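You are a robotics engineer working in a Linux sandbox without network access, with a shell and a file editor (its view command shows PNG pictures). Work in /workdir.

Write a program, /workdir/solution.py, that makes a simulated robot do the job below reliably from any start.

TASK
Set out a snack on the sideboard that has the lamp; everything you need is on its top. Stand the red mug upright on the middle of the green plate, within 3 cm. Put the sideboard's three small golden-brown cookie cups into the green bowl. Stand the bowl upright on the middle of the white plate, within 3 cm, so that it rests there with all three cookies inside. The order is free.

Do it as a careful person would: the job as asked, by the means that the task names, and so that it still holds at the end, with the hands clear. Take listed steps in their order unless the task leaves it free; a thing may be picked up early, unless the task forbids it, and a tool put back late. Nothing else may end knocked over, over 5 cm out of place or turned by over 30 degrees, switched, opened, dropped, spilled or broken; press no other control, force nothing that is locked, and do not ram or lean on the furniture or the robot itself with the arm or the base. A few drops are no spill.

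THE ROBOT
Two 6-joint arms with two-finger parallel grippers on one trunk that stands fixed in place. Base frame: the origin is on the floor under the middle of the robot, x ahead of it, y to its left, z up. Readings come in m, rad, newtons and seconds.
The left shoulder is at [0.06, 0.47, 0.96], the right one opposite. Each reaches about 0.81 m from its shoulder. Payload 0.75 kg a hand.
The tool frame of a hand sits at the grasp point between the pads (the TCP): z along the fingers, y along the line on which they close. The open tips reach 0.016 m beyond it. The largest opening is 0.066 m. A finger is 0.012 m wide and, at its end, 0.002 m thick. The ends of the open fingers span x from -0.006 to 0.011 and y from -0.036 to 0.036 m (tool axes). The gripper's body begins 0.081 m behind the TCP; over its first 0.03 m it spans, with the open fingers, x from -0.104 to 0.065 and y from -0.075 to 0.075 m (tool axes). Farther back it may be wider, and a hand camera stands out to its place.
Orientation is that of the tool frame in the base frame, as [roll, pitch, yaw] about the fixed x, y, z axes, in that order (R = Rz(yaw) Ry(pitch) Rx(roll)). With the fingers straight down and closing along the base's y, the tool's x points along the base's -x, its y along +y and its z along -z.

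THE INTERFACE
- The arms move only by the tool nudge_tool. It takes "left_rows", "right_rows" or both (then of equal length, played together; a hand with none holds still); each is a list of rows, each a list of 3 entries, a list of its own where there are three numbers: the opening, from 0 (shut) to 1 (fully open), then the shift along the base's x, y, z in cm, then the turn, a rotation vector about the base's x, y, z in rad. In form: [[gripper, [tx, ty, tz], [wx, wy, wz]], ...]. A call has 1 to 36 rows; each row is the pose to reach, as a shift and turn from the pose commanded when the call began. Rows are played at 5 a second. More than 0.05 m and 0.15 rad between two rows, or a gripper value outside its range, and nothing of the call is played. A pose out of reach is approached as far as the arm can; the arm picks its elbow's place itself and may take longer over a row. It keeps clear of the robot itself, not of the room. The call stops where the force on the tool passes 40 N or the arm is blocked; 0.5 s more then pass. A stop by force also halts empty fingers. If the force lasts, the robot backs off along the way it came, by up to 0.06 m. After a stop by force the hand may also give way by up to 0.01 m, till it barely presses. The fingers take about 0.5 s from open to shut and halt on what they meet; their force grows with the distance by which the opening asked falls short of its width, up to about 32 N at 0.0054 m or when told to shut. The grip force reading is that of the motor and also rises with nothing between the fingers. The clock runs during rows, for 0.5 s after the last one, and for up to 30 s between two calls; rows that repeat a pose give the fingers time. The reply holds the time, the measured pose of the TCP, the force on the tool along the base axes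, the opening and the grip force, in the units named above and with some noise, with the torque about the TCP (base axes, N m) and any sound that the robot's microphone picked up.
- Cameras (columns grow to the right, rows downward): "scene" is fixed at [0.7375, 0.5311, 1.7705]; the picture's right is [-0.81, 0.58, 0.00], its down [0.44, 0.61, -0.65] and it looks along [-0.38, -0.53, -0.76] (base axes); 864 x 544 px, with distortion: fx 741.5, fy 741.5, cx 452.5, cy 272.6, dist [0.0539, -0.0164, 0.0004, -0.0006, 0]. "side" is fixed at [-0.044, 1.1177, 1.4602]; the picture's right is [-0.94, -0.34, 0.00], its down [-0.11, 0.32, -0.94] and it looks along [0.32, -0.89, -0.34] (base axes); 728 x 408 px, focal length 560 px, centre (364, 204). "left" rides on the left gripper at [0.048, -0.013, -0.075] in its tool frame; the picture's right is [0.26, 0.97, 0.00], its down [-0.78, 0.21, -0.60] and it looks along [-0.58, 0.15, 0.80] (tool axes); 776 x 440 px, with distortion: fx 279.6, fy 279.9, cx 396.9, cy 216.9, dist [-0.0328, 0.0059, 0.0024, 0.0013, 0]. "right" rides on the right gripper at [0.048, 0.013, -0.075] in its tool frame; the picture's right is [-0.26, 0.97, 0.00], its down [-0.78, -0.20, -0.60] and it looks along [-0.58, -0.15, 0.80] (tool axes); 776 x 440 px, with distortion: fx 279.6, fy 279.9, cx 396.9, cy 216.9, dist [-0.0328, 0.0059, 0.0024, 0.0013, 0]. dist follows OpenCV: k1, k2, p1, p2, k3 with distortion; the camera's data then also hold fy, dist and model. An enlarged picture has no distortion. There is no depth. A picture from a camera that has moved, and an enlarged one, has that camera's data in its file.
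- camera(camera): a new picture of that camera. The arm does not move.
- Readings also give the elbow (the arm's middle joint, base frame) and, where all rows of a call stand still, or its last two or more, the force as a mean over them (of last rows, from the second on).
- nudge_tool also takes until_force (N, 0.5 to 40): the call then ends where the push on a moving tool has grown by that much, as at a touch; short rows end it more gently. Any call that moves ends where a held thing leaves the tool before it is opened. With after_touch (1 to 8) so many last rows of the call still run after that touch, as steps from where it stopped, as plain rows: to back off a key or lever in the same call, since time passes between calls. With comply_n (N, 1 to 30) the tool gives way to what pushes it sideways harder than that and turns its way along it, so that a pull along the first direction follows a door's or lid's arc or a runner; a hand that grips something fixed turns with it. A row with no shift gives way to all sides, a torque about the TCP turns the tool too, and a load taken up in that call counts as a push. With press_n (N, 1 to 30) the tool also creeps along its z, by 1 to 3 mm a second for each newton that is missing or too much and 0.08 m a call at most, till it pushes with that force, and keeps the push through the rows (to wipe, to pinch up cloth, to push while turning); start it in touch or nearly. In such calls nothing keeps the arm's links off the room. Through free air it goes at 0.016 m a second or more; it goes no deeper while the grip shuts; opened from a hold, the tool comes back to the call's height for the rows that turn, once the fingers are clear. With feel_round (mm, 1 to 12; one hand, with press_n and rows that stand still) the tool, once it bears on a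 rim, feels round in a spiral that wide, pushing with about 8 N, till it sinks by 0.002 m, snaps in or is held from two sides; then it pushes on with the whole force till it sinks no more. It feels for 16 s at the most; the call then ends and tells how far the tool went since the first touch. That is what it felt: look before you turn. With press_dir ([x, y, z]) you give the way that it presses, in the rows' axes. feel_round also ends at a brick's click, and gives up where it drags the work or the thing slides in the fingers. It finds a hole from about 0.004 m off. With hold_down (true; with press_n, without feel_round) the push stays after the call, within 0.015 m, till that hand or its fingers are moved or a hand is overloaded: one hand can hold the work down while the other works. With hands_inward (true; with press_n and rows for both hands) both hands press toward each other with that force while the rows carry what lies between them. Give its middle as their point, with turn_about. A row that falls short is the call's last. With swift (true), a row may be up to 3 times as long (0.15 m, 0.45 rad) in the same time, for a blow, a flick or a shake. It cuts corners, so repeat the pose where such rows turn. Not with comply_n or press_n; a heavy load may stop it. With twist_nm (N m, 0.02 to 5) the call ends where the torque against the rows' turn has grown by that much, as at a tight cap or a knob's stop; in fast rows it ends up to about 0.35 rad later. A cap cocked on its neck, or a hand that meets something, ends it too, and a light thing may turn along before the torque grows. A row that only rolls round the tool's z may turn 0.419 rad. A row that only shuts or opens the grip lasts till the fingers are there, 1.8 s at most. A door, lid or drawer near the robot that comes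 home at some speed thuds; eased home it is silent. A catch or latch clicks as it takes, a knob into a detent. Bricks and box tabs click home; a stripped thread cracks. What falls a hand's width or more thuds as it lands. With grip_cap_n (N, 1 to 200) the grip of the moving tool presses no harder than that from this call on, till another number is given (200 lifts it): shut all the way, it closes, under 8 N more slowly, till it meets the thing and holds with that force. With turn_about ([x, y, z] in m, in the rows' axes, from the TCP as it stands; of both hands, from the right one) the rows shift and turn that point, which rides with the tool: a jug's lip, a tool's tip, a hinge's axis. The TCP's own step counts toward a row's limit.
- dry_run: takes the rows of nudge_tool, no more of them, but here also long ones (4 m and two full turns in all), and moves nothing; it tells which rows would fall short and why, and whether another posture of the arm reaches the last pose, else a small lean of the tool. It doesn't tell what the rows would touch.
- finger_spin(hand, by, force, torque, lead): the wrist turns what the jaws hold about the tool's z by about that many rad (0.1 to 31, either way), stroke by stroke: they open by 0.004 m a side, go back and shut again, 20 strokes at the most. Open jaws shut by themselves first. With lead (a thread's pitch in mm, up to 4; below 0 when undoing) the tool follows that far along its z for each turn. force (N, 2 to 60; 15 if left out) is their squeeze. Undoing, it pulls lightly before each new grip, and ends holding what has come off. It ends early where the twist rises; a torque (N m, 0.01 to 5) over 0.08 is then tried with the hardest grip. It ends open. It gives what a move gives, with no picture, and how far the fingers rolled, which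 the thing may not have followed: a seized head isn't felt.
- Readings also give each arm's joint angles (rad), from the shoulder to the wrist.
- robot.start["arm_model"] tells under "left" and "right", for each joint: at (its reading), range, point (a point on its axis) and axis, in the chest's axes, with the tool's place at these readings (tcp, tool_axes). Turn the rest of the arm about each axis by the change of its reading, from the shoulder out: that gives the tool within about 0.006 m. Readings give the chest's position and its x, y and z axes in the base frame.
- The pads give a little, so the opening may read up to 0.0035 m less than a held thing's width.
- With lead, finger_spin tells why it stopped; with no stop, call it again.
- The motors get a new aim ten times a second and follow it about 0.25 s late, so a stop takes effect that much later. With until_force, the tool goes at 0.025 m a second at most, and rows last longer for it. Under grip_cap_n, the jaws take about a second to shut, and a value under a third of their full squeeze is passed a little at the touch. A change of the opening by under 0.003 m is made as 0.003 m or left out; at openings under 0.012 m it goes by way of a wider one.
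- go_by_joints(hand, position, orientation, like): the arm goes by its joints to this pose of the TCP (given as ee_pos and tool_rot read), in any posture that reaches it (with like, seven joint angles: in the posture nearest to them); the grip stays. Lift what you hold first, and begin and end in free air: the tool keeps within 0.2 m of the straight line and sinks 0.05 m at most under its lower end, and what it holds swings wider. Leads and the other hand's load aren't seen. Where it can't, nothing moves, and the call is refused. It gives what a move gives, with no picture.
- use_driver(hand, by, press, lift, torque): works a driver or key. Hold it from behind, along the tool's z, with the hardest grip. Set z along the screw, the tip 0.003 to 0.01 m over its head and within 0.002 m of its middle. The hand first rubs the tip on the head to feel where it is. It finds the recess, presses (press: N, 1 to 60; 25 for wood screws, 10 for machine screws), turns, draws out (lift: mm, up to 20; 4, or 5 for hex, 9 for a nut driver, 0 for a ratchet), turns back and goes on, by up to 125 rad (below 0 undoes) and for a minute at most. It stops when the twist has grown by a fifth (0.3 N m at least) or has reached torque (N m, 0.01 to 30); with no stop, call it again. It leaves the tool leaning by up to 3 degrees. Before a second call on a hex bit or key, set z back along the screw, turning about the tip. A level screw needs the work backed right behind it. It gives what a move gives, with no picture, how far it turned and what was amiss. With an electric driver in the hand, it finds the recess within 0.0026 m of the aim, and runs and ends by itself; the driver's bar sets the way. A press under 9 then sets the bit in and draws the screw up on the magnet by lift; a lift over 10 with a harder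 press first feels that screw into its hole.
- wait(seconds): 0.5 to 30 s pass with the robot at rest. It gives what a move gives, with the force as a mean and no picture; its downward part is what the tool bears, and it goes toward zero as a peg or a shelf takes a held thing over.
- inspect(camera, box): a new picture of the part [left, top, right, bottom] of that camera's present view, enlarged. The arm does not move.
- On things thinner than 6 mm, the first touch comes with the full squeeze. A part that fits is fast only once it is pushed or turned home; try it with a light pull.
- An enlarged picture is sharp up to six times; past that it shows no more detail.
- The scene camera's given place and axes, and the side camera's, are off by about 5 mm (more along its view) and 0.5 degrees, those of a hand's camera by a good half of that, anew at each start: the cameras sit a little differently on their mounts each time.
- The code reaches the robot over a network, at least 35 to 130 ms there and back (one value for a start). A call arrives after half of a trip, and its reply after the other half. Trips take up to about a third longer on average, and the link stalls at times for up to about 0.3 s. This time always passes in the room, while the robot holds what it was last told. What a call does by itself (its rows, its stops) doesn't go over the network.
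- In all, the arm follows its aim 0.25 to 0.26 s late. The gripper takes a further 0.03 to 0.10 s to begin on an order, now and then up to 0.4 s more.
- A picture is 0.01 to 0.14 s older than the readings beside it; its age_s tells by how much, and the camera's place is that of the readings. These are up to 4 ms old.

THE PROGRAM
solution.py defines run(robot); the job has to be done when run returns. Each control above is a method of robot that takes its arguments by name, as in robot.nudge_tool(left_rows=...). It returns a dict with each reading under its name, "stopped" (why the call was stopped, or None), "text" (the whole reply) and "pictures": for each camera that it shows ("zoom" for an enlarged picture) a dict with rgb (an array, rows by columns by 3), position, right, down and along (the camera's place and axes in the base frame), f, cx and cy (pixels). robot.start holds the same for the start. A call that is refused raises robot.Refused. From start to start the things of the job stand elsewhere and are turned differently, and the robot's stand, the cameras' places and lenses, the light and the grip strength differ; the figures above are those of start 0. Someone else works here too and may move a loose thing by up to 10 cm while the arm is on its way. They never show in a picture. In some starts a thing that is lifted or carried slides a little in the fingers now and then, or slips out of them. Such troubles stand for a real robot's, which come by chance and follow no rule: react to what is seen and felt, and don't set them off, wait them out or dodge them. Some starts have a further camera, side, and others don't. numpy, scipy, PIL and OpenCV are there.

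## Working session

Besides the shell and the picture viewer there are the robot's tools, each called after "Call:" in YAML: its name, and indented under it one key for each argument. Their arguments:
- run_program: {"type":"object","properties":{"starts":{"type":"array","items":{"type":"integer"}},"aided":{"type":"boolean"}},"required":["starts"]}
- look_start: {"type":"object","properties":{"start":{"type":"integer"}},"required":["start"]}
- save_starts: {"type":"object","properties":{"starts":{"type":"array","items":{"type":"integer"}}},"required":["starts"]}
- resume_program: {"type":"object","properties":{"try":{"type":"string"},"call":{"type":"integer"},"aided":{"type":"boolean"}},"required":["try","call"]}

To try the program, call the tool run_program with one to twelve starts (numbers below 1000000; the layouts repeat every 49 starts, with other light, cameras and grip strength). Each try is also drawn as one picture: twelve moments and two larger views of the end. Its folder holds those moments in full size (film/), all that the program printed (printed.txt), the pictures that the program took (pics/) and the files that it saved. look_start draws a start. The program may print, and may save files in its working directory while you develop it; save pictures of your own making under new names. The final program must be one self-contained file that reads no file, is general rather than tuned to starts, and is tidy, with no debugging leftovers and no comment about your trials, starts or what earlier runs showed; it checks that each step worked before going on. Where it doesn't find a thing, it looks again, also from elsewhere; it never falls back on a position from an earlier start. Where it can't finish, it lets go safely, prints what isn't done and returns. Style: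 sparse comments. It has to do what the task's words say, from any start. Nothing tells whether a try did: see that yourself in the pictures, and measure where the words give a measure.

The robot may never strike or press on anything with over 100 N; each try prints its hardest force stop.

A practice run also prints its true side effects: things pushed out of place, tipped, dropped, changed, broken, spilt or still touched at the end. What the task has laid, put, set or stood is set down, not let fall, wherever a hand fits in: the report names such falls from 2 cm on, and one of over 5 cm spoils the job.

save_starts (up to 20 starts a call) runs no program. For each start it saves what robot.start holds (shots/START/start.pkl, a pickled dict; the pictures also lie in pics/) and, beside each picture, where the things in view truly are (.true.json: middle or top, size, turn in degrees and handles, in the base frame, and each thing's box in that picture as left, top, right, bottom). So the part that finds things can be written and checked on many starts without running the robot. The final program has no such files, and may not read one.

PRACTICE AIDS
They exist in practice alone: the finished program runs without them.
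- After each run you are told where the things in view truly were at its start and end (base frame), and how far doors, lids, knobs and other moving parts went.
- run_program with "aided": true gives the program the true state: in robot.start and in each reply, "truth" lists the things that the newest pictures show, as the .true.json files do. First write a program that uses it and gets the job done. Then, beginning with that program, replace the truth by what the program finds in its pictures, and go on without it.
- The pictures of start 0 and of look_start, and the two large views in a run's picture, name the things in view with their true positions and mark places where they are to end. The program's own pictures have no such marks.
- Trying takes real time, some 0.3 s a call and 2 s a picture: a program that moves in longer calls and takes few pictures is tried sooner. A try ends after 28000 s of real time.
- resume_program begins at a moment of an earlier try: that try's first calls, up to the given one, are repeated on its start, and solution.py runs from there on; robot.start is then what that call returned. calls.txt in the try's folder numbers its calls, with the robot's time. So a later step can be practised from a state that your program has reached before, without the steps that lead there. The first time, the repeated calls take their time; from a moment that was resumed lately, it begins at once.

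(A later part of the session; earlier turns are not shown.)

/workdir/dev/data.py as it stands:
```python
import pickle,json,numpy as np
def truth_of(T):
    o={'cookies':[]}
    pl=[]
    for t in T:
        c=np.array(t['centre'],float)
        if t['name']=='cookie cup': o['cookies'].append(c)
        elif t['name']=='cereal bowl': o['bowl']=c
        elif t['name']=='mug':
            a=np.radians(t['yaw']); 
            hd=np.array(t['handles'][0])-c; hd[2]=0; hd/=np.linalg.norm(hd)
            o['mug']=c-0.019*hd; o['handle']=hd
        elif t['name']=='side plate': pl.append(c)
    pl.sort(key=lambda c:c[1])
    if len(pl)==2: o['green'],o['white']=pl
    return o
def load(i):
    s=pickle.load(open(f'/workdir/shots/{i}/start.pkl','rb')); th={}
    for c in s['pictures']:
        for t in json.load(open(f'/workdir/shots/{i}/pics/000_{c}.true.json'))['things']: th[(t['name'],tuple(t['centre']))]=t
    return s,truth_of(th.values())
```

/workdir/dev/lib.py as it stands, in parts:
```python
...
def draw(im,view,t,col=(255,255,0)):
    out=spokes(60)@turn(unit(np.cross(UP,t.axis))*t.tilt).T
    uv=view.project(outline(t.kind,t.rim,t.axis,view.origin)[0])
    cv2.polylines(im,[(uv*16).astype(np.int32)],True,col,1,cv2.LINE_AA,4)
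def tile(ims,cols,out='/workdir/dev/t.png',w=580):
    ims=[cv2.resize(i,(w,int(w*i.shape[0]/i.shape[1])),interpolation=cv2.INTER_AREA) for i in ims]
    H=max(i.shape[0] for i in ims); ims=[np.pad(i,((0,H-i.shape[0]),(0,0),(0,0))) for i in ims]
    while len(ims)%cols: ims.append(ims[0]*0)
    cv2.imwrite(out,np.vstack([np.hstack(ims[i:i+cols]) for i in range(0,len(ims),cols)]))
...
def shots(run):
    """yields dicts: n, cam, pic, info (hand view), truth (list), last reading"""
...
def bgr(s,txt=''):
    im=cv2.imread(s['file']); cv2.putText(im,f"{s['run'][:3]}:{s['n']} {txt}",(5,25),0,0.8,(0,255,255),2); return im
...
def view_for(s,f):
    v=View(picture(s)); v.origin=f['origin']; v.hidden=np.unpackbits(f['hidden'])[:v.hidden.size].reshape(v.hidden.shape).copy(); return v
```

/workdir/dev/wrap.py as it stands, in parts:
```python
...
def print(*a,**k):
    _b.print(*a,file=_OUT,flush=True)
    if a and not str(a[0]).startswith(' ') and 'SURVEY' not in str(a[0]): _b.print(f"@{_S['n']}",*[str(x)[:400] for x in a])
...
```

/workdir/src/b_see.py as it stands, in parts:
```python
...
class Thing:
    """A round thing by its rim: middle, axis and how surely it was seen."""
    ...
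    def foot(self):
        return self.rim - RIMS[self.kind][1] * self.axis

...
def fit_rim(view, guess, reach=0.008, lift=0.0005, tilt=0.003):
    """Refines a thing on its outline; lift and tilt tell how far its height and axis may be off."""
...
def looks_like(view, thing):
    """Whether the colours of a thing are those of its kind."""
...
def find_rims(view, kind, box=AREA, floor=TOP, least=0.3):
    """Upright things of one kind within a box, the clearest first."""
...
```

Call:
run_program:
  starts: [4,5,6,7,8,9]
  aided: true

```text
start 4: the program ran to its end; ended at 283 s after 203 calls; force stops 0; side effects: none; picture: runs/009_start4/film.png
truly, at the start (base frame, m): mug middle [0.388, -0.242, 0.947], turned -90.0 degrees; side plate middle [0.6, -0.185, 0.91], turned -90.0 degrees; cookie cup middle [0.354, 0.127, 0.92], turned -32.0 degrees; cereal bowl middle [0.389, -0.004, 0.934], turned -179.0 degrees; cookie cup middle [0.464, 0.163, 0.921], turned -104.0 degrees; cookie cup middle [0.396, 0.333, 0.92], turned 71.0 degrees; side plate middle [0.61, 0.02, 0.911], turned -90.0 degrees; lamp knob middle [0.399, 0.514, 0.985], turned to 90.0 degrees (shut 0.0, open 90.0)
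truly, at the end (base frame, m): mug middle [0.596, -0.193, 0.954], turned -92.0 degrees; side plate middle [0.6, -0.185, 0.91], turned -90.0 degrees; cookie cup middle [0.582, 0.008, 0.935], turned 26.0 degrees; cereal bowl middle [0.6, 0.01, 0.941], turned -112.0 degrees; cookie cup middle [0.628, -0.006, 0.945], turned -100.0 degrees; cookie cup middle [0.614, 0.037, 0.947], turned 173.0 degrees; side plate middle [0.61, 0.02, 0.911], turned -90.0 degrees; lamp knob middle [0.399, 0.514, 0.985], turned to 90.0 degrees (shut 0.0, open 90.0); table lamp middle [0.399, 0.602, 1.075], turned -90.0 degrees
truly, parts that move: lamp knob turns from 0 (shut) to 90 (open) degrees: 90 at the start, 90 to 90 on the way, 90 at the end; right sideboard drawer slides from 0 (shut) to 340 (open) mm: 0 at the start, 0 to 0 on the way, 0 at the end; wide sideboard drawer slides from 0 (shut) to 340 (open) mm: 0 at the start, 0 to 0 on the way, 0 at the end
@203 END 203 calls 280s real 453

start 5: the program ran to its end; ended at 226 s after 166 calls; force stops 0; side effects: none; picture: runs/009_start5/film.png
truly, at the start (base frame, m): mug middle [0.324, -0.122, 0.947], turned -90.0 degrees; side plate middle [0.51, -0.148, 0.91], turned -178.0 degrees; cookie cup middle [0.308, 0.179, 0.92], turned -16.0 degrees; cereal bowl middle [0.38, 0.05, 0.934], turned -90.0 degrees; cookie cup middle [0.401, 0.176, 0.921], turned 58.0 degrees; cookie cup middle [0.343, 0.359, 0.92], turned 61.0 degrees; side plate middle [0.56, 0.07, 0.911], turned -90.0 degrees; table lamp cord middle [0.597, 0.178, 0.913]; lamp knob middle [0.349, 0.564, 0.985], turned to 90.0 degrees (shut 0.0, open 90.0)
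truly, at the end (base frame, m): mug middle [0.512, -0.159, 0.954], turned -100.0 degrees; side plate middle [0.51, -0.148, 0.91], turned -177.0 degrees; cookie cup middle [0.546, 0.042, 0.946], turned -98.0 degrees; cereal bowl middle [0.565, 0.065, 0.941], turned -123.0 degrees; cookie cup middle [0.564, 0.083, 0.937], turned 55.0 degrees; cookie cup middle [0.591, 0.049, 0.948], turned 54.0 degrees; side plate middle [0.559, 0.07, 0.911], turned -90.0 degrees; lamp knob middle [0.349, 0.564, 0.985], turned to 90.0 degrees (shut 0.0, open 90.0); table lamp middle [0.349, 0.652, 1.075], turned -90.0 degrees; table lamp cord middle [0.597, 0.178, 0.913]
truly, parts that move: lamp knob turns from 0 (shut) to 90 (open) degrees: 90 at the start, 90 to 90 on the way, 90 at the end; right sideboard drawer slides from 0 (shut) to 340 (open) mm: 0 at the start, 0 to 0 on the way, 0 at the end; wide sideboard drawer slides from 0 (shut) to 340 (open) mm: 0 at the start, 0 to 0 on the way, 0 at the end
@36 trouble: the cookie is not where it was
@104 trouble: the bowl is not where it was
@166 END 166 calls 223s real 319

start 6: the program ran to its end; ended at 190 s after 133 calls; force stops 0; side effects: none; picture: runs/009_start6/film.png
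truly, at the start (base frame, m): mug middle [0.382, -0.18, 0.947], turned -90.0 degrees; side plate middle [0.6, -0.135, 0.91], turned -90.0 degrees; cookie cup middle [0.351, 0.177, 0.92], turned 91.0 degrees; cereal bowl middle [0.386, 0.034, 0.934], turned 92.0 degrees; cookie cup middle [0.426, 0.164, 0.921], turned -180.0 degrees; cookie cup middle [0.367, 0.274, 0.92], turned -17.0 degrees; side plate middle [0.61, 0.07, 0.911], turned -90.0 degrees
truly, at the end (base frame, m): mug middle [0.598, -0.144, 0.954], turned -83.0 degrees; side plate middle [0.6, -0.135, 0.91], turned -90.0 degrees; cookie cup middle [0.625, 0.097, 0.946], turned 179.0 degrees; cereal bowl middle [0.608, 0.073, 0.941], turned 157.0 degrees; cookie cup middle [0.591, 0.068, 0.936], turned -31.0 degrees; cookie cup middle [0.633, 0.053, 0.948], turned -30.0 degrees; side plate middle [0.61, 0.07, 0.911], turned -90.0 degrees
truly, parts that move: right sideboard drawer slides from 0 (shut) to 340 (open) mm: 0 at the start, 0 to 0 on the way, 0 at the end
@133 END 133 calls 187s real 258

start 7: the program ran to its end; ended at 197 s after 155 calls; force stops 0; side effects: none; picture: runs/009_start7/film.png
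truly, at the start (base frame, m): mug middle [0.395, -0.172, 0.947], turned -90.0 degrees; side plate middle [0.55, -0.135, 0.91], turned -90.0 degrees; cookie cup middle [0.301, 0.174, 0.92], turned 14.0 degrees; cereal bowl middle [0.38, 0.05, 0.934], turned -90.0 degrees; cookie cup middle [0.394, 0.168, 0.921], turned -75.0 degrees; cookie cup middle [0.308, 0.266, 0.92], turned 111.0 degrees; side plate middle [0.56, 0.07, 0.911], turned -90.0 degrees; table lamp cord middle [0.597, 0.178, 0.913]; lamp knob middle [0.349, 0.564, 0.985], turned to 90.0 degrees (shut 0.0, open 90.0)
truly, at the end (base frame, m): mug middle [0.552, -0.139, 0.954], turned -91.0 degrees; side plate middle [0.55, -0.135, 0.91], turned -90.0 degrees; cookie cup middle [0.577, 0.096, 0.945], turned 112.0 degrees; cereal bowl middle [0.558, 0.074, 0.941], turned -29.0 degrees; cookie cup middle [0.54, 0.068, 0.937], turned 22.0 degrees; cookie cup middle [0.579, 0.05, 0.948], turned 107.0 degrees; side plate middle [0.56, 0.07, 0.911], turned -90.0 degrees; table lamp cord middle [0.597, 0.178, 0.913]
truly, parts that move: lamp knob turns from 0 (shut) to 90 (open) degrees: 90 at the start, 90 to 90 on the way, 90 at the end; right sideboard drawer slides from 0 (shut) to 340 (open) mm: 0 at the start, 0 to 0 on the way, 0 at the end; wide sideboard drawer slides from 0 (shut) to 340 (open) mm: 0 at the start, 0 to 0 on the way, 0 at the end
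@93 trouble: the bowl is not where it was
@155 END 155 calls 194s real 278

start 8: the program ran to its end; ended at 197 s after 142 calls; force stops 0; side effects: none; picture: runs/009_start8/film.png
truly, at the start (base frame, m): mug middle [0.366, -0.157, 0.947], turned -90.0 degrees; side plate middle [0.55, -0.135, 0.91], turned -90.0 degrees; cookie cup middle [0.288, 0.167, 0.92], turned -177.0 degrees; cereal bowl middle [0.318, 0.033, 0.934], turned -87.0 degrees; cookie cup middle [0.424, 0.217, 0.921], turned -78.0 degrees; cookie cup middle [0.315, 0.309, 0.92], turned 45.0 degrees; side plate middle [0.56, 0.07, 0.911], turned -90.0 degrees; lamp knob middle [0.349, 0.564, 0.985], turned to 90.0 degrees (shut 0.0, open 90.0); table lamp cord middle [0.597, 0.178, 0.913]; right sideboard drawer middle [0.472, 0.016, 0.761], slid to 0.0 (shut 0.0, open 0.34)
truly, at the end (base frame, m): mug middle [0.546, -0.149, 0.954], turned -98.0 degrees; side plate middle [0.55, -0.135, 0.91], turned -90.0 degrees; cookie cup middle [0.547, 0.069, 0.935], turned -120.0 degrees; cereal bowl middle [0.565, 0.067, 0.941], turned -23.0 degrees; cookie cup middle [0.585, 0.046, 0.947], turned -78.0 degrees; cookie cup middle [0.581, 0.094, 0.948], turned 128.0 degrees; side plate middle [0.56, 0.07, 0.911], turned -90.0 degrees; lamp knob middle [0.349, 0.564, 0.985], turned to 90.0 degrees (shut 0.0, open 90.0); table lamp middle [0.349, 0.652, 1.075], turned -90.0 degrees; table lamp cord middle [0.597, 0.178, 0.913]
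truly, parts that move: lamp knob turns from 0 (shut) to 90 (open) degrees: 90 at the start, 90 to 90 on the way, 90 at the end; right sideboard drawer slides from 0 (shut) to 340 (open) mm: 0 at the start, 0 to 0 on the way, 0 at the end; wide sideboard drawer slides from 0 (shut) to 340 (open) mm: 0 at the start, 0 to 0 on the way, 0 at the end
@142 END 142 calls 195s real 274

start 9: the program ran to its end; ended at 179 s after 136 calls; force stops 0; side effects: none; picture: runs/009_start9/film.png
truly, at the start (base frame, m): mug middle [0.397, -0.116, 0.947], turned -90.0 degrees; side plate middle [0.55, -0.135, 0.91], turned -90.0 degrees; cookie cup middle [0.291, 0.189, 0.92], turned 19.0 degrees; cereal bowl middle [0.38, 0.05, 0.934], turned -90.0 degrees; cookie cup middle [0.378, 0.238, 0.921], turned -67.0 degrees; cookie cup middle [0.299, 0.293, 0.92], turned -18.0 degrees; side plate middle [0.56, 0.07, 0.911], turned -90.0 degrees; table lamp cord middle [0.597, 0.178, 0.913]; lamp knob middle [0.349, 0.564, 0.985], turned to 90.0 degrees (shut 0.0, open 90.0)
truly, at the end (base frame, m): mug middle [0.551, -0.142, 0.954], turned -103.0 degrees; side plate middle [0.55, -0.135, 0.91], turned -90.0 degrees; cookie cup middle [0.541, 0.071, 0.935], turned 69.0 degrees; cereal bowl middle [0.559, 0.073, 0.941], turned -43.0 degrees; cookie cup middle [0.58, 0.09, 0.946], turned 8.0 degrees; cookie cup middle [0.576, 0.047, 0.948], turned -50.0 degrees; side plate middle [0.56, 0.07, 0.911], turned -90.0 degrees; table lamp middle [0.349, 0.652, 1.075], turned -90.0 degrees
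truly, parts that move: lamp knob turns from 0 (shut) to 90 (open) degrees: 90 at the start, 90 to 90 on the way, 90 at the end; right sideboard drawer slides from 0 (shut) to 340 (open) mm: 0 at the start, 0 to 0 on the way, 0 at the end; wide sideboard drawer slides from 0 (shut) to 340 (open) mm: 0 at the start, 0 to 0 on the way, 0 at the end
@136 END 136 calls 176s real 249
```

```bash
cd /workdir; grep -v "^   [0-9]* [0-9]*s . mv" runs/009_start4/log.txt | cut -c1-200 | head -150
```

```text
  4 fit bowl[404 4 968] -> bowl[405 5 968] tr0.98 tl0 e[16 9 -0]/0
  5 fit mug[400 -220 994] -> mug[401 -220 994] tr0.82 tl1 e[13 3 0]/0
  6 fit green[616 -184 919] -> green[616 -183 919] tr1.00 tl1 e[16 2 0]/0
  7 fit white[628 28 920] -> white[629 26 920] tr1.00 tl2 e[19 6 0]/1
7 SURVEY bias[0 0] bowl[405 5 968] tr0.98 tl0 e[16 9 -0]/0 | mug[401 -220 994] tr0.82 tl1 e[13 3 0]/0 | green[616 -183 919] tr1.00 tl1 e[16 2 0]/0 | white[629 26 920] tr1.00 tl2 e[19 6 0]/1
  9 fit cookie[348 140 924] -> cookie[349 138 924] tr1.00 tl0 e[-5 11 0]/0
  9 fit cookie[384 344 924] -> cookie[385 345 924] tr0.96 tl0 e[-11 12 0]/0
  9 fit cookie[452 176 924] -> cookie[453 177 924] tr1.03 tl0 e[-11 14 -1]/0
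  9 fit cookie[740 -212 924] -> None
9 SURVEY cookies cookie[349 138 924] tr1.00 tl0 e[-5 11 0]/0 | cookie[385 345 924] tr0.96 tl0 e[-11 12 0]/0 | cookie[453 177 924] tr1.03 tl0 e[-11 14 -1]/0
  12 look cookie[353 135 921] tr1.00 tl0 e[-1 8 -3]/0 mt0.91
  14 look cookie[356 134 919] tr1.00 tl0 e[2 7 -5]/0 mt0.91
  16 grip (0, 4) g45.1 f4.3 at[359 134 930]
      ~17 cookie cup [357 126 1020] tilt 1 d100
      ~18 cookie cup [376 29 1009] tilt 0 d99
  19 look bowl[391 4 966] tr0.97 tl2 e[2 8 -2]/0 mt0.91
  place ang -3.14 swing 0.00 crowd 0.00
      ~20 cookie cup [383 6 1008] tilt 0 d24
      ~21 cookie cup [384 9 959] tilt 0 d49
      ~22 cookie cup [384 8 946] tilt 0 d13
  27 lower [940 4] False at[388 13 938]
  28 grip (0.88,) g58.0 f0.0 at[387 13 936]
  32 look bowl[389 7 963] tr1.01 tl1 e[-0 11 -5]/0 mt0.91
  32 content 140 filled 1
  35 look cookie[461 169 923] tr1.00 tl0 e[-3 6 -2]/0 mt0.91
  37 look cookie[463 169 923] tr1.00 tl0 e[-1 6 -2]/0 mt0.91
  39 grip (0, 4) g46.2 f4.0 at[466 167 934]
      ~40 cookie cup [468 161 1015] tilt 1 d94
      ~41 cookie cup [358 32 1010] tilt 0 d89
  42 look bowl[389 6 964] tr0.97 tl0 e[0 10 -4]/0 mt0.91
  place ang -0.80 swing -0.75 crowd 0.03
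      ~43 cookie cup [383 -39 1005] tilt 14 d75
      ~44 cookie cup [381 -38 977] tilt 12 d28
      ~45 cookie cup [382 -42 960] tilt 10 d17
  50 lower [957 4] False at[384 -34 954]
      ~51 cookie cup [386 12 928] tilt 1 d9
      ~51 cookie cup [385 -35 937] tilt 35 d9
  51 grip (0.88,) g57.7 f0.1 at[385 -33 954]
  55 look bowl[391 6 963] tr1.02 tl1 e[-0 12 -5]/0 mt0.91
  55 content 299 filled 2
  58 look cookie[393 336 918] tr1.00 tl0 e[-3 3 -6]/0 mt0.91
  60 look cookie[397 335 915] tr1.00 tl0 e[1 2 -9]/0 mt0.91
  62 grip (0, 4) g42.6 f5.9 at[399 332 923]
      ~63 cookie cup [397 331 1026] tilt 1 d106
      ~64 cookie cup [361 34 1018] tilt 1 d96
  65 look bowl[391 5 965] tr0.97 tl0 e[0 11 -3]/0 mt0.91
  place ang 0.80 swing 1.00 crowd 0.17
      ~66 cookie cup [421 -13 1013] tilt 19 d76
      ~67 cookie cup [421 -10 971] tilt 14 d42
      ~68 cookie cup [423 -9 957] tilt 14 d14
  72 lower [946 4] False at[430 -2 945]
  73 grip (0.88,) g57.5 f0.1 at[430 -1 940]
  77 look bowl[390 5 963] tr1.03 tl1 e[-1 11 -5]/0 mt0.91
  77 content 408 filled 3
  80 fit bowl[390 5 968] -> bowl[393 2 968] tr0.97 tl0 e[2 8 -0]/0
  81 fit mug[401 -220 994] -> mug[388 -220 994] tr0.82 tl0 e[0 3 0]/0
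  82 fit green[604 -184 919] -> green[603 -184 919] tr1.00 tl1 e[3 1 0]/0
  83 fit white[616 28 920] -> white[616 25 920] tr1.00 tl2 e[6 5 0]/1
83 SURVEY bias[-13 -1] bowl[393 2 968] tr0.97 tl0 e[2 8 -0]/0 | mug[388 -220 994] tr0.82 tl0 e[0 3 0]/0 | green[603 -184 919] tr1.00 tl1 e[3 1 0]/0 | white[616 25 920] tr1.00 tl2 e[6 5 0]/1
  86 look bowl[390 -1 968] tr1.00 tl2 e[-1 5 -0]/0 mt0.91
  88 look bowl[393 -1 968] tr1.03 tl2 e[2 5 0]/0 mt0.91
  90 grip (0, 200) g9.8 f32.3 at[406 65 948]
      ~91 cookie cup [384 9 965] tilt 2 d36
      ~91 cereal bowl [388 -8 971] tilt 1 d37
      ~91 cookie cup [381 -38 974] tilt 34 d36
      ~91 cookie cup [420 -13 979] tilt 6 d37
      ~92 cookie cup [599 21 980] tilt 13 d182
      ~92 cereal bowl [615 18 989] tilt 12 d229
      ~92 cookie cup [637 -1 999] tilt 46 d218
      ~92 cookie cup [633 45 995] tilt 17 d221
  93 fit bowl[614 30 1001] -> bowl[649 46 1001] tr0.67 tl4 e[34 28 -22]/12
  93 fit white[616 25 920] -> white[614 24 920] tr1.00 tl2 e[4 4 0]/1
      ~94 cookie cup [559 2 965] tilt 7 d47
      ~94 cereal bowl [576 -2 972] tilt 6 d47
      ~94 cookie cup [598 -21 979] tilt 40 d42
      ~95 cookie cup [561 4 954] tilt 6 d11
      ~95 cereal bowl [578 0 961] tilt 6 d11
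      ~95 cookie cup [601 -19 967] tilt 39 d13
      ~95 cookie cup [597 27 967] tilt 10 d12
  103 lower [944 8] True at[531 50 945]
      ~104 cookie cup [605 -25 945] tilt 35 d8
  104 grip (0.42,) g28.0 f1.0 at[531 50 944]
  108 look bowl[580 2 969] tr0.99 tl1 e[-1 5 -5]/1 mt0.91
  108 content 341 filled 3
  handle [0 0 0]
  111 fit bowl[580 2 974] -> bowl[585 1 974] tr0.89 tl2 e[4 4 0]/1
  112 fit mug[388 -220 994] -> mug[387 -222 994] tr0.86 tl1 e[-1 1 0]/0
  113 fit green[600 -184 919] -> green[602 -185 919] tr1.00 tl1 e[2 -0 0]/0
  114 fit white[608 20 920] -> white[614 24 920] tr1.03 tl2 e[4 4 0]/1
114 SURVEY bias[-15 -2] bowl[585 1 974] tr0.89 tl2 e[4 4 0]/1 | mug[387 -222 994] tr0.86 tl1 e[-1 1 0]/0 | green[602 -185 919] tr1.00 tl1 e[2 -0 0]/0 | white[614 24 920] tr1.03 tl2 e[4 4 0]/1
  117 look bowl[582 3 966] tr1.00 tl1 e[1 6 -8]/1 mt0.91
  120 look bowl[586 11 965] tr1.00 tl1 e[5 14 -9]/1 mt0.91
  124 look bowl[584 3 965] tr0.97 tl0 e[3 6 -9]/1 mt0.91
  126 look bowl[586 4 966] tr1.00 tl1 e[5 7 -8]/1 mt0.91
      ~128 cereal bowl [585 0 944] tilt 6 d6
      ~128 cookie cup [609 -19 951] tilt 44 d9
      ~128 cookie cup [602 26 950] tilt 18 d4
  128 grip (0, 200) g9.2 f32.4 at[537 55 947]
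      ~129 cookie cup [572 -2 980] tilt 10 d43
      ~129 cereal bowl [588 -3 988] tilt 10 d44
      ~129 cookie cup [612 -22 997] tilt 48 d46
      ~129 cookie cup [605 23 994] tilt 22 d44
      ~130 cookie cup [597 24 971] tilt 11 d24
      ~130 cereal bowl [614 24 979] tilt 10 d39
      ~130 cookie cup [638 6 989] tilt 49 d37
      ~130 cookie cup [630 51 985] tilt 23 d39
  131 fit bowl[614 29 1000] -> bowl[637 47 1000] tr0.78 tl4 e[23 23 -13]/11
  131 fit white[614 24 920] -> white[613 25 920] tr1.00 tl2 e[3 5 0]/1
      ~132 cookie cup [568 2 964] tilt 8 d38
      ~132 cereal bowl [585 1 971] tilt 8 d38
      ~132 cookie cup [609 -17 979] tilt 46 d38
      ~132 cookie cup [601 28 977] tilt 20 d8
      ~133 cookie cup [568 6 943] tilt 6 d21
      ~133 cereal bowl [585 5 950] tilt 6 d21
      ~133 cookie cup [610 -12 957] tilt 44 d23
      ~133 cookie cup [601 32 956] tilt 18 d21
  138 lower [937 8] True at[539 56 945]
      ~139 cookie cup [615 -17 945] tilt 39 d8
  139 grip (0.42,) g27.6 f0.9 at[538 57 943]
  143 look bowl[587 9 969] tr1.00 tl1 e[-1 5 -6]/1 mt0.91
  143 content 364 filled 3
  handle [0 0 0]
  146 fit bowl[587 9 974] -> bowl[592 9 974] tr0.96 tl2 e[4 5 -1]/1
  147 fit mug[387 -222 994] -> mug[385 -220 994] tr0.84 tl0 e[-3 3 0]/0
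  148 fit green[600 -184 919] -> green[600 -184 919] tr1.00 tl1 e[0 1 0]/0
  149 fit white[608 20 920] -> white[613 25 920] tr1.00 tl2 e[3 5 0]/1
149 SURVEY bias[-16 -1] bowl[592 9 974] tr0.96 tl2 e[4 5 -1]/1 | mug[385 -220 994] tr0.84 tl0 e[-3 3 0]/0 | green[600 -184 919] tr1.00 tl1 e[0 1 0]/0 | white[613 25 920] tr1.00 tl2 e[3 5 0]/1
  152 look bowl[589 10 966] tr1.00 tl1 e[1 6 -9]/1 mt0.91
  154 look bowl[593 10 966] tr1.03 tl1 e[5 6 -9]/1 mt0.91
  156 look bowl[593 10 966] tr0.98 tl1 e[5 6 -9]/1 mt0.91
      ~158 cookie cup [617 -11 952] tilt 49 d9
      ~158 cookie cup [605 33 949] tilt 22 d3
  158 grip (0, 200) g8.3 f32.2 at[544 60 946]
      ~159 cookie cup [580 2 979] tilt 9 d43
      ~159 cereal bowl [597 4 986] tilt 9 d42
      ~159 cookie cup [623 -12 995] tilt 51 d43
      ~159 cookie cup [611 31 991] tilt 24 d42
      ~160 cookie cup [592 21 968] tilt 9 d25
      ~160 cereal bowl [609 23 976] tilt 9 d25
      ~160 cookie cup [636 7 985] tilt 51 d25
      ~160 cookie cup [622 51 981] tilt 24 d25
  161 fit bowl[610 27 1000] -> bowl[616 42 1000] tr0.98 tl7 e[7 19 -10]/9
  161 fit white[613 25 920] -> white[612 26 920] tr1.00 tl2 e[2 6 0]/1
      ~162 cookie cup [578 5 966] tilt 9 d21
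      ~162 cereal bowl [595 7 974] tilt 8 d21
      ~162 cookie cup [622 -9 982] tilt 51 d21
      ~162 cookie cup [608 35 979] tilt 24 d21
      ~163 cookie cup [579 9 943] tilt 6 d23
      ~163 cereal bowl [596 11 950] tilt 6 d24
      ~163 cookie cup [623 -4 957] tilt 49 d26
```

```bash
cd /workdir; grep -B14 -A12 "^trouble" runs/009_start5/log.txt | cut -c1-200; echo =======;  grep -B10 -A4 "^trouble" runs/009_start7/log.txt | cut -c1-200
```

```text
   22 30s l mv[375 54 959] e[1 -1 -1] F[3 -5 7] g45.2
  26 lower [944 4] False at[376 54 942]
  27 grip (0.88,) g58.3 f0.0 at[375 54 941]
   28 36s l mv[373 58 996] e[1 -3 1] F[-1 1 -9] g58.3
   29 38s l mv[374 55 1040] e[-0 -0 1] F[-2 2 -8] g66.0
   30 39s l mv[338 107 1060] e[-1 1 3] F[11 -18 7] g66.0
  31 look bowl[381 52 966] tr0.93 tl3 e[1 2 -2]/0 mt0.98
  31 content 150 filled 1
   32 41s l mv[312 189 1040] e[-3 2 4] F[11 -11 5] g66.0
   33 42s l mv[312 189 1019] e[2 2 -1] F[0 -2 6] g66.0
  34 look cookie[314 183 922] tr1.00 tl0 e[6 4 -2]/0 mt0.98
      ~35 cookie cup [335 260 920] tilt 0 d85
   35 44s l mv[313 184 967] e[1 0 -1] F[3 -1 6] g66.0
  36 fit cookie[314 183 922] -> None
trouble: the cookie is not where it was
   37 46s l mv[314 184 1040] e[1 -3 0] F[0 1 -8] g66.0
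   38 48s l mv[267 313 1090] e[-2 2 5] F[9 -8 6] g66.0
  40 fit bowl[380 52 968] -> bowl[380 51 968] tr1.00 tl0 e[0 1 -0]/0
  41 fit mug[321 -88 994] -> mug[324 -103 994] tr0.86 tl1 e[-0 0 0]/0
  42 fit green[512 -148 919] -> green[511 -148 919] tr1.00 tl1 e[1 -0 0]/0
  43 fit white[560 72 920] -> white[560 71 920] tr1.00 tl1 e[0 1 0]/1
43 SURVEY bias[2 -15] bowl[380 51 968] tr1.00 tl0 e[0 1 -0]/0 | mug[324 -103 994] tr0.86 tl1 e[-0 0 0]/0 | green[511 -148 919] tr1.00 tl1 e[1 -0 0]/0 | white[560 71 920] tr1.00 tl1 e[0 1 0]/1
   44 54s l mv[338 107 1060] e[2 -1 -4] F[-11 16 -9] g66.0
  45 look bowl[382 51 966] tr0.93 tl3 e[2 1 -2]/0 mt0.98
  45 content 152 filled 1
   46 56s l mv[300 200 1110] e[-1 1 5] F[11 -12 8] g66.0
  47 fit cookie[348 268 924] -> cookie[349 267 924] tr1.00 tl0 e[14 7 0]/0
--
   92 124s l mv[339 107 1060] e[1 -0 2] F[15 -18 7] g66.0
  93 look bowl[381 53 966] tr1.00 tl2 e[1 3 -2]/0 mt0.98
  93 content 415 filled 3
   94 128s l mv[267 313 1090] e[-3 0 5] F[9 -8 6] g66.0
  96 fit bowl[381 53 968] -> bowl[381 51 968] tr1.00 tl0 e[1 1 -0]/0
  97 fit mug[324 -103 994] -> mug[324 -103 994] tr0.84 tl1 e[0 -0 0]/0
  98 fit green[512 -148 919] -> green[512 -149 919] tr1.00 tl1 e[2 -1 0]/0
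  99 fit white[560 72 920] -> white[561 71 920] tr1.00 tl1 e[1 1 0]/1
99 SURVEY bias[3 -15] bowl[381 51 968] tr1.00 tl0 e[1 1 -0]/0 | mug[324 -103 994] tr0.84 tl1 e[0 -0 0]/0 | green[512 -149 919] tr1.00 tl1 e[2 -1 0]/0 | white[561 71 920] tr1.00 tl1 e[1 1 0]/1
   100 137s l mv[279 66 1040] e[1 0 -3] F[-5 16 -8] g29.0
   101 138s l mv[279 66 1030] e[-2 2 -2] F[5 -12 7] g29.0
  102 look bowl[379 40 976] tr0.67 tl3 e[-1 -10 8]/0 mt0.98
   103 140s l mv[295 53 998] e[-0 1 0] F[-6 12 -3] g29.0
  104 fit bowl[379 40 976] -> None
trouble: the bowl is not where it was
   105 141s l mv[294 54 1040] e[2 -1 -1] F[-0 -1 -8] g29.0
   106 148s l mv[267 313 1090] e[-3 2 5] F[8 -8 3] g29.0
  108 fit bowl[379 40 968] -> bowl[380 51 968] tr1.00 tl0 e[0 1 -0]/0
  109 fit mug[324 -103 994] -> mug[324 -103 994] tr0.84 tl1 e[-0 -0 0]/0
  110 fit green[512 -148 919] -> green[511 -149 919] tr1.00 tl1 e[1 -1 0]/0
  111 fit white[560 72 920] -> white[560 71 920] tr1.00 tl1 e[0 1 0]/1
111 SURVEY bias[2 -15] bowl[380 51 968] tr1.00 tl0 e[0 1 -0]/0 | mug[324 -103 994] tr0.84 tl1 e[-0 -0 0]/0 | green[511 -149 919] tr1.00 tl1 e[1 -1 0]/0 | white[560 71 920] tr1.00 tl1 e[0 1 0]/1
   112 154s l mv[338 107 1060] e[2 1 -4] F[-11 15 -10] g66.0
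  113 look bowl[382 52 966] tr0.96 tl3 e[2 2 -2]/0 mt0.98
  113 content 415 filled 3
   114 162s l mv[280 66 1040] e[-2 -3 -4] F[-5 16 -8] g30.0
   115 163s l mv[280 66 1028] e[-0 3 -1] F[5 -20 5] g30.0
=======
  85 fit bowl[372 48 968] -> bowl[373 46 968] tr1.00 tl0 e[-7 -3 -0]/0
  86 fit mug[390 -155 994] -> mug[387 -158 994] tr0.98 tl1 e[-8 -5 0]/0
  87 fit green[544 -140 919] -> green[543 -138 919] tr1.00 tl0 e[-7 -3 0]/0
  88 fit white[552 68 920] -> white[552 66 920] tr1.00 tl0 e[-8 -4 0]/1
88 SURVEY bias[-13 -5] bowl[373 46 968] tr1.00 tl0 e[-7 -3 -0]/0 | mug[387 -158 994] tr0.98 tl1 e[-8 -5 0]/0 | green[543 -138 919] tr1.00 tl0 e[-7 -3 0]/0 | white[552 66 920] tr1.00 tl0 e[-8 -4 0]/1
   89 115s l mv[393 147 1040] e[0 1 -6] F[-13 11 -6] g28.6
   90 116s l mv[393 147 1030] e[-2 -0 1] F[17 -11 5] g28.6
  91 look bowl[381 16 968] tr0.81 tl0 e[1 -33 0]/0 mt0.91
   92 118s l mv[398 100 990] e[-1 -1 -0] F[-14 12 -4] g28.6
  93 fit bowl[381 16 968] -> None
trouble: the bowl is not where it was
   94 120s l mv[397 99 1040] e[0 -2 1] F[-2 2 -10] g28.6
   95 123s l mv[267 313 1090] e[-2 0 4] F[9 -8 6] g28.6
  97 fit bowl[372 48 968] -> bowl[373 46 968] tr1.00 tl0 e[-7 -3 -0]/0
  98 fit mug[390 -155 994] -> mug[387 -158 994] tr0.98 tl1 e[-8 -5 0]/0
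```

```bash
cd /workdir/dev; cat > show.py <<'E'
from lib import *
import sys
ims=[]; cache={}
for a in sys.argv[1:]:
    run,n=a.split(':'); S=cache.setdefault(run,shots(run))
    for n in n.split(','):
        s=[s for s in S if s['n']==int(n)][0]; im=bgr(s,run[4:])
        for f in s['fits']:
            v=view_for(s,f)
            if f['out']: draw(im,v,Thing(f['kind'],f['out'][0],f['out'][1]))
            else: draw(im,v,Thing(f['kind'],f['guess']),(255,0,255))
        ims.append(im)
tile(ims,min(3,len(ims)),w=640)
E
python3 show.py 009_start5:102,104,116,118 009_start7:91,93
```

```text
(no output)
```

View /workdir/dev/t.png

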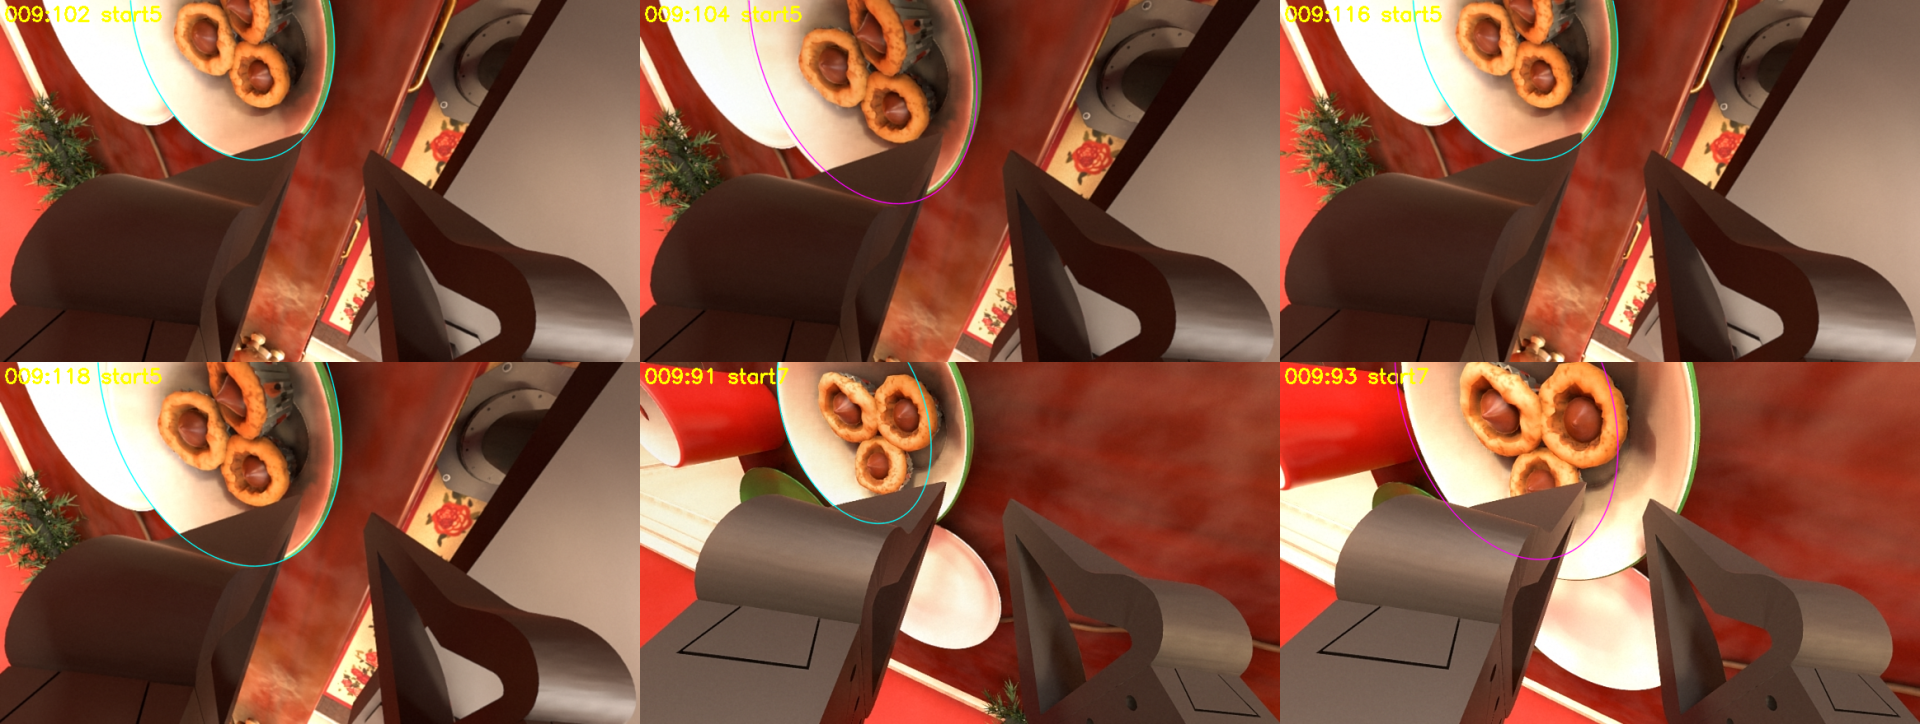

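```bash
cd /workdir/dev; cat > dbg.py <<'E'
from lib import *
import sys
for a in sys.argv[1:]:
    run,n=a.split(':'); s=[s for s in shots(run) if s['n']==int(n)][0]
    for f in s['fits']:
        v=view_for(s,f); th=Thing(f['kind'],f['guess']); w=f['within']
        slack=0.002+0.02*np.linalg.norm(v.origin-th.rim); box=np.array([th.rim[:2]-w,th.rim[:2]+w])
        T=truth_of(s['truth']); print(a,f['kind'],'true',np.array(T.get(f['kind'],T['cookies']))*1000,'origin',v.origin*1000)
        for g in [th]+find_rims(v,th.kind,box,th.foot[2])[:3]:
            o=fit_rim(v,g,lift=slack,tilt=0.003 if th.kind=='cookie' else 0.04)
            print('   ',g.rim*1000,round(g.trust,2),'->',o.rim*1000,round(o.trust,2),round(np.degrees(o.tilt)),looks_like(v,o))
E
python3 dbg.py 009_start7:91 009_start5:102 009_start5:104 009_start5:116 009_start5:118
```

```text
009_start7:91 bowl true [380.  49. 934.] origin [ 346.3  171.6 1106.4]
    [372.9  46.3 968. ] 1.0 -> [376.   44.4 967.9] 0.37 0 True
    [382.9  16.3 968. ] 0.66 -> [381.   16.1 968. ] 0.81 0 True
    [414.9   0.3 968. ] 0.52 -> [415.5  -3.2 965.3] 0.33 1 True
    [362.9   0.3 968. ] 0.35 -> [359.5   4.9 966.7] 0.4 2 True
009_start5:102 bowl true [380.  50. 934.] origin [ 257.    17.1 1097.5]
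    [381.1  51.1 968. ] 1.0 -> [378.8  40.1 976.2] 0.65 3 True
    [379.1  57.1 968. ] 0.39 -> [378.9  40.3 976. ] 0.67 3 True
    [407.1  45.1 968. ] 0.41 -> [408.2  52.9 964.1] 0.47 2 True
    [487.1  45.1 968. ] 0.36 -> [495.5  48.  973. ] 0.69 4 False
009_start5:104 bowl true [380.  50. 934.] origin [ 273.2    4.6 1069.3]
    [378.9  40.3 976. ] 1.0 -> [378.1  36.3 978.7] 0.52 3 True
    [378.9  44.3 976. ] 0.54 -> [378.1  36.4 978.5] 0.52 3 True
009_start5:116 bowl true [380.  50. 934.] origin [ 259.2   19.  1097.8]
    [381.5  51.5 966.1] 1.0 -> [379.6  41.  975.5] 0.69 4 True
    [411.5  49.5 966.1] 0.45 -> [410.8  54.  962.4] 0.42 2 True
    [379.5  57.5 966.1] 0.34 -> [379.6  41.  975.5] 0.69 4 True
    [431.5 121.5 966.1] 0.37 -> [427.  123.2 966.8] 0.26 0 True
009_start5:118 bowl true [380.  50. 934.] origin [ 274.8    3.7 1068.3]
    [379.6  41.  975.5] 1.0 -> [378.9  37.1 978.1] 0.56 3 True
    [379.6  45.  975.5] 0.43 -> [378.8  37.2 978.1] 0.56 3 True
```

```bash
cd /workdir/dev; cat > t11.py <<'E'
from lib import *
s=[s for s in shots('009_start7') if s['n']==91][0]; f=s['fits'][0]
v=view_for(s,f); th=Thing('bowl',f['guess']); w=0.05
box=np.array([th.rim[:2]-w,th.rim[:2]+w])
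for dz in (-0.012,-0.006,0,0.006,0.012,0.018):
  for g in find_rims(v,'bowl',box,0.9+dz)[:3]:
    o=fit_rim(v,g,lift=0.006,tilt=0.04)
    print(dz,g.rim*1000,round(g.trust,2),'->',o.rim*1000,round(o.trust,2),round(np.degrees(o.tilt)),looks_like(v,o))
for reach in (0.012,0.016,0.02):
    o=fit_rim(v,th,reach=reach,lift=0.006,tilt=0.04); print(reach,o.rim*1000,round(o.trust,2),round(np.degrees(o.tilt)))
im=bgr(s); im[v.hidden>0]//=2; draw(im,v,th); draw(im,v,o,(255,0,255)); cv2.imwrite('t.png',cv2.resize(im,None,fx=1.5,fy=1.5))
E
python3 t11.py; grep -A12 "^  113 look\|^  10[0-9] look bowl" ../runs/009_start7/log.txt | cut -c1-120 | head -30
```

```text
-0.012 [382.9  -3.7 956. ] 0.78 -> [380.6  -3.5 956.9] 0.73 2 True
-0.012 [418.9  -3.7 956. ] 0.34 -> [416.2 -11.5 952.8] 0.35 2 True
-0.012 [378.9  40.3 956. ] 0.35 -> [381.1  39.  958.7] 0.48 1 True
-0.006 [382.9   4.3 962. ] 0.57 -> [381.7   4.4 962.3] 0.68 1 True
-0.006 [418.9  -3.7 962. ] 0.41 -> [415.6  -7.8 960.4] 0.37 1 True
-0.006 [378.9  44.3 962. ] 0.41 -> [380.2  41.5 965. ] 0.49 1 True
0 [382.9  16.3 968. ] 0.66 -> [381.   16.3 968.1] 0.81 0 True
0 [414.9   0.3 968. ] 0.52 -> [415.7  -3.2 965.1] 0.34 1 True
0 [362.9   0.3 968. ] 0.35 -> [359.9   4.9 966.5] 0.36 2 True
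0.006 [382.9  24.3 974. ] 0.52 -> [381.6  19.8 971.3] 0.78 1 True
0.006 [414.9   4.3 974. ] 0.43 -> [415.3   3.3 971.7] 0.31 1 True
0.006 [358.9   8.3 974. ] 0.36 -> [355.5  10.3 973.7] 0.37 0 True
0.012 [374.9  36.3 980. ] 0.35 -> [378.9  30.2 976.9] 0.74 1 True
0.012 [414.9  12.3 980. ] 0.4 -> [415.8  11.5 978.7] 0.29 1 True
0.012 [402.9  44.3 980. ] 0.37 -> [395.8  38.9 979.1] 0.37 2 True
0.018 [370.9  48.3 986. ] 0.69 -> [376.2  48.3 985.7] 1.0 1 True
0.018 [398.9  44.3 986. ] 0.39 -> [377.1  47.2 985.9] 0.71 1 True
0.018 [410.9  16.3 986. ] 0.34 -> [416.5  19.9 984.5] 0.34 1 True
0.012 [379.6  43.2 970. ] 0.5 1
0.016 [377.4  46.  981.7] 1.0 3
0.02 [377.3  45.9 981.6] 1.0 3
  102 look bowl[369 43 972] tr1.01 tl4 e[-11 -6 4]/0 mt0.91
  102 content 396 filled 3
   103 133s l mv[390 144 1040] e[-1 2 -1] F[16 -12 5] g28.6
   104 134s l mv[390 144 1034] e[-0 0 -0] F[8 -6 6] g28.6
  105 look bowl[377 46 981] tr1.00 tl3 e[-3 -3 13]/0 mt0.91
   106 136s l mv[395 129 1003] e[0 1 -1] F[4 -1 6] g28.6
  107 look bowl[377 48 982] tr0.94 tl2 e[-3 -1 14]/0 mt0.91
   108 137s l mv[392 115 966] e[-0 0 -3] F[3 -3 6] g28.6
  109 grip (0, 200) g9.9 f32.8 at[391 116 962]
      ~110 cookie cup [412 36 981] tilt 21 d43
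      ~110 cereal bowl [384 42 977] tilt 1 d43
      ~110 cookie cup [371 56 973] tilt 5 d43
      ~110 cookie cup [373 13 984] tilt 9 d43
   110 140s l mv[391 116 1001] e[4 -2 4] F[-1 -0 -14] g9.9
      ~111 cookie cup [574 86 980] tilt 23 d170
      ~111 cereal bowl [556 64 975] tilt 3 d173
      ~111 cookie cup [538 58 970] tilt 8 d128
      ~111 cookie cup [577 41 983] tilt 9 d165
   111 144s l mv[500 111 1001] e[-5 -3 -4] F[-18 16 -10] g9.9
```

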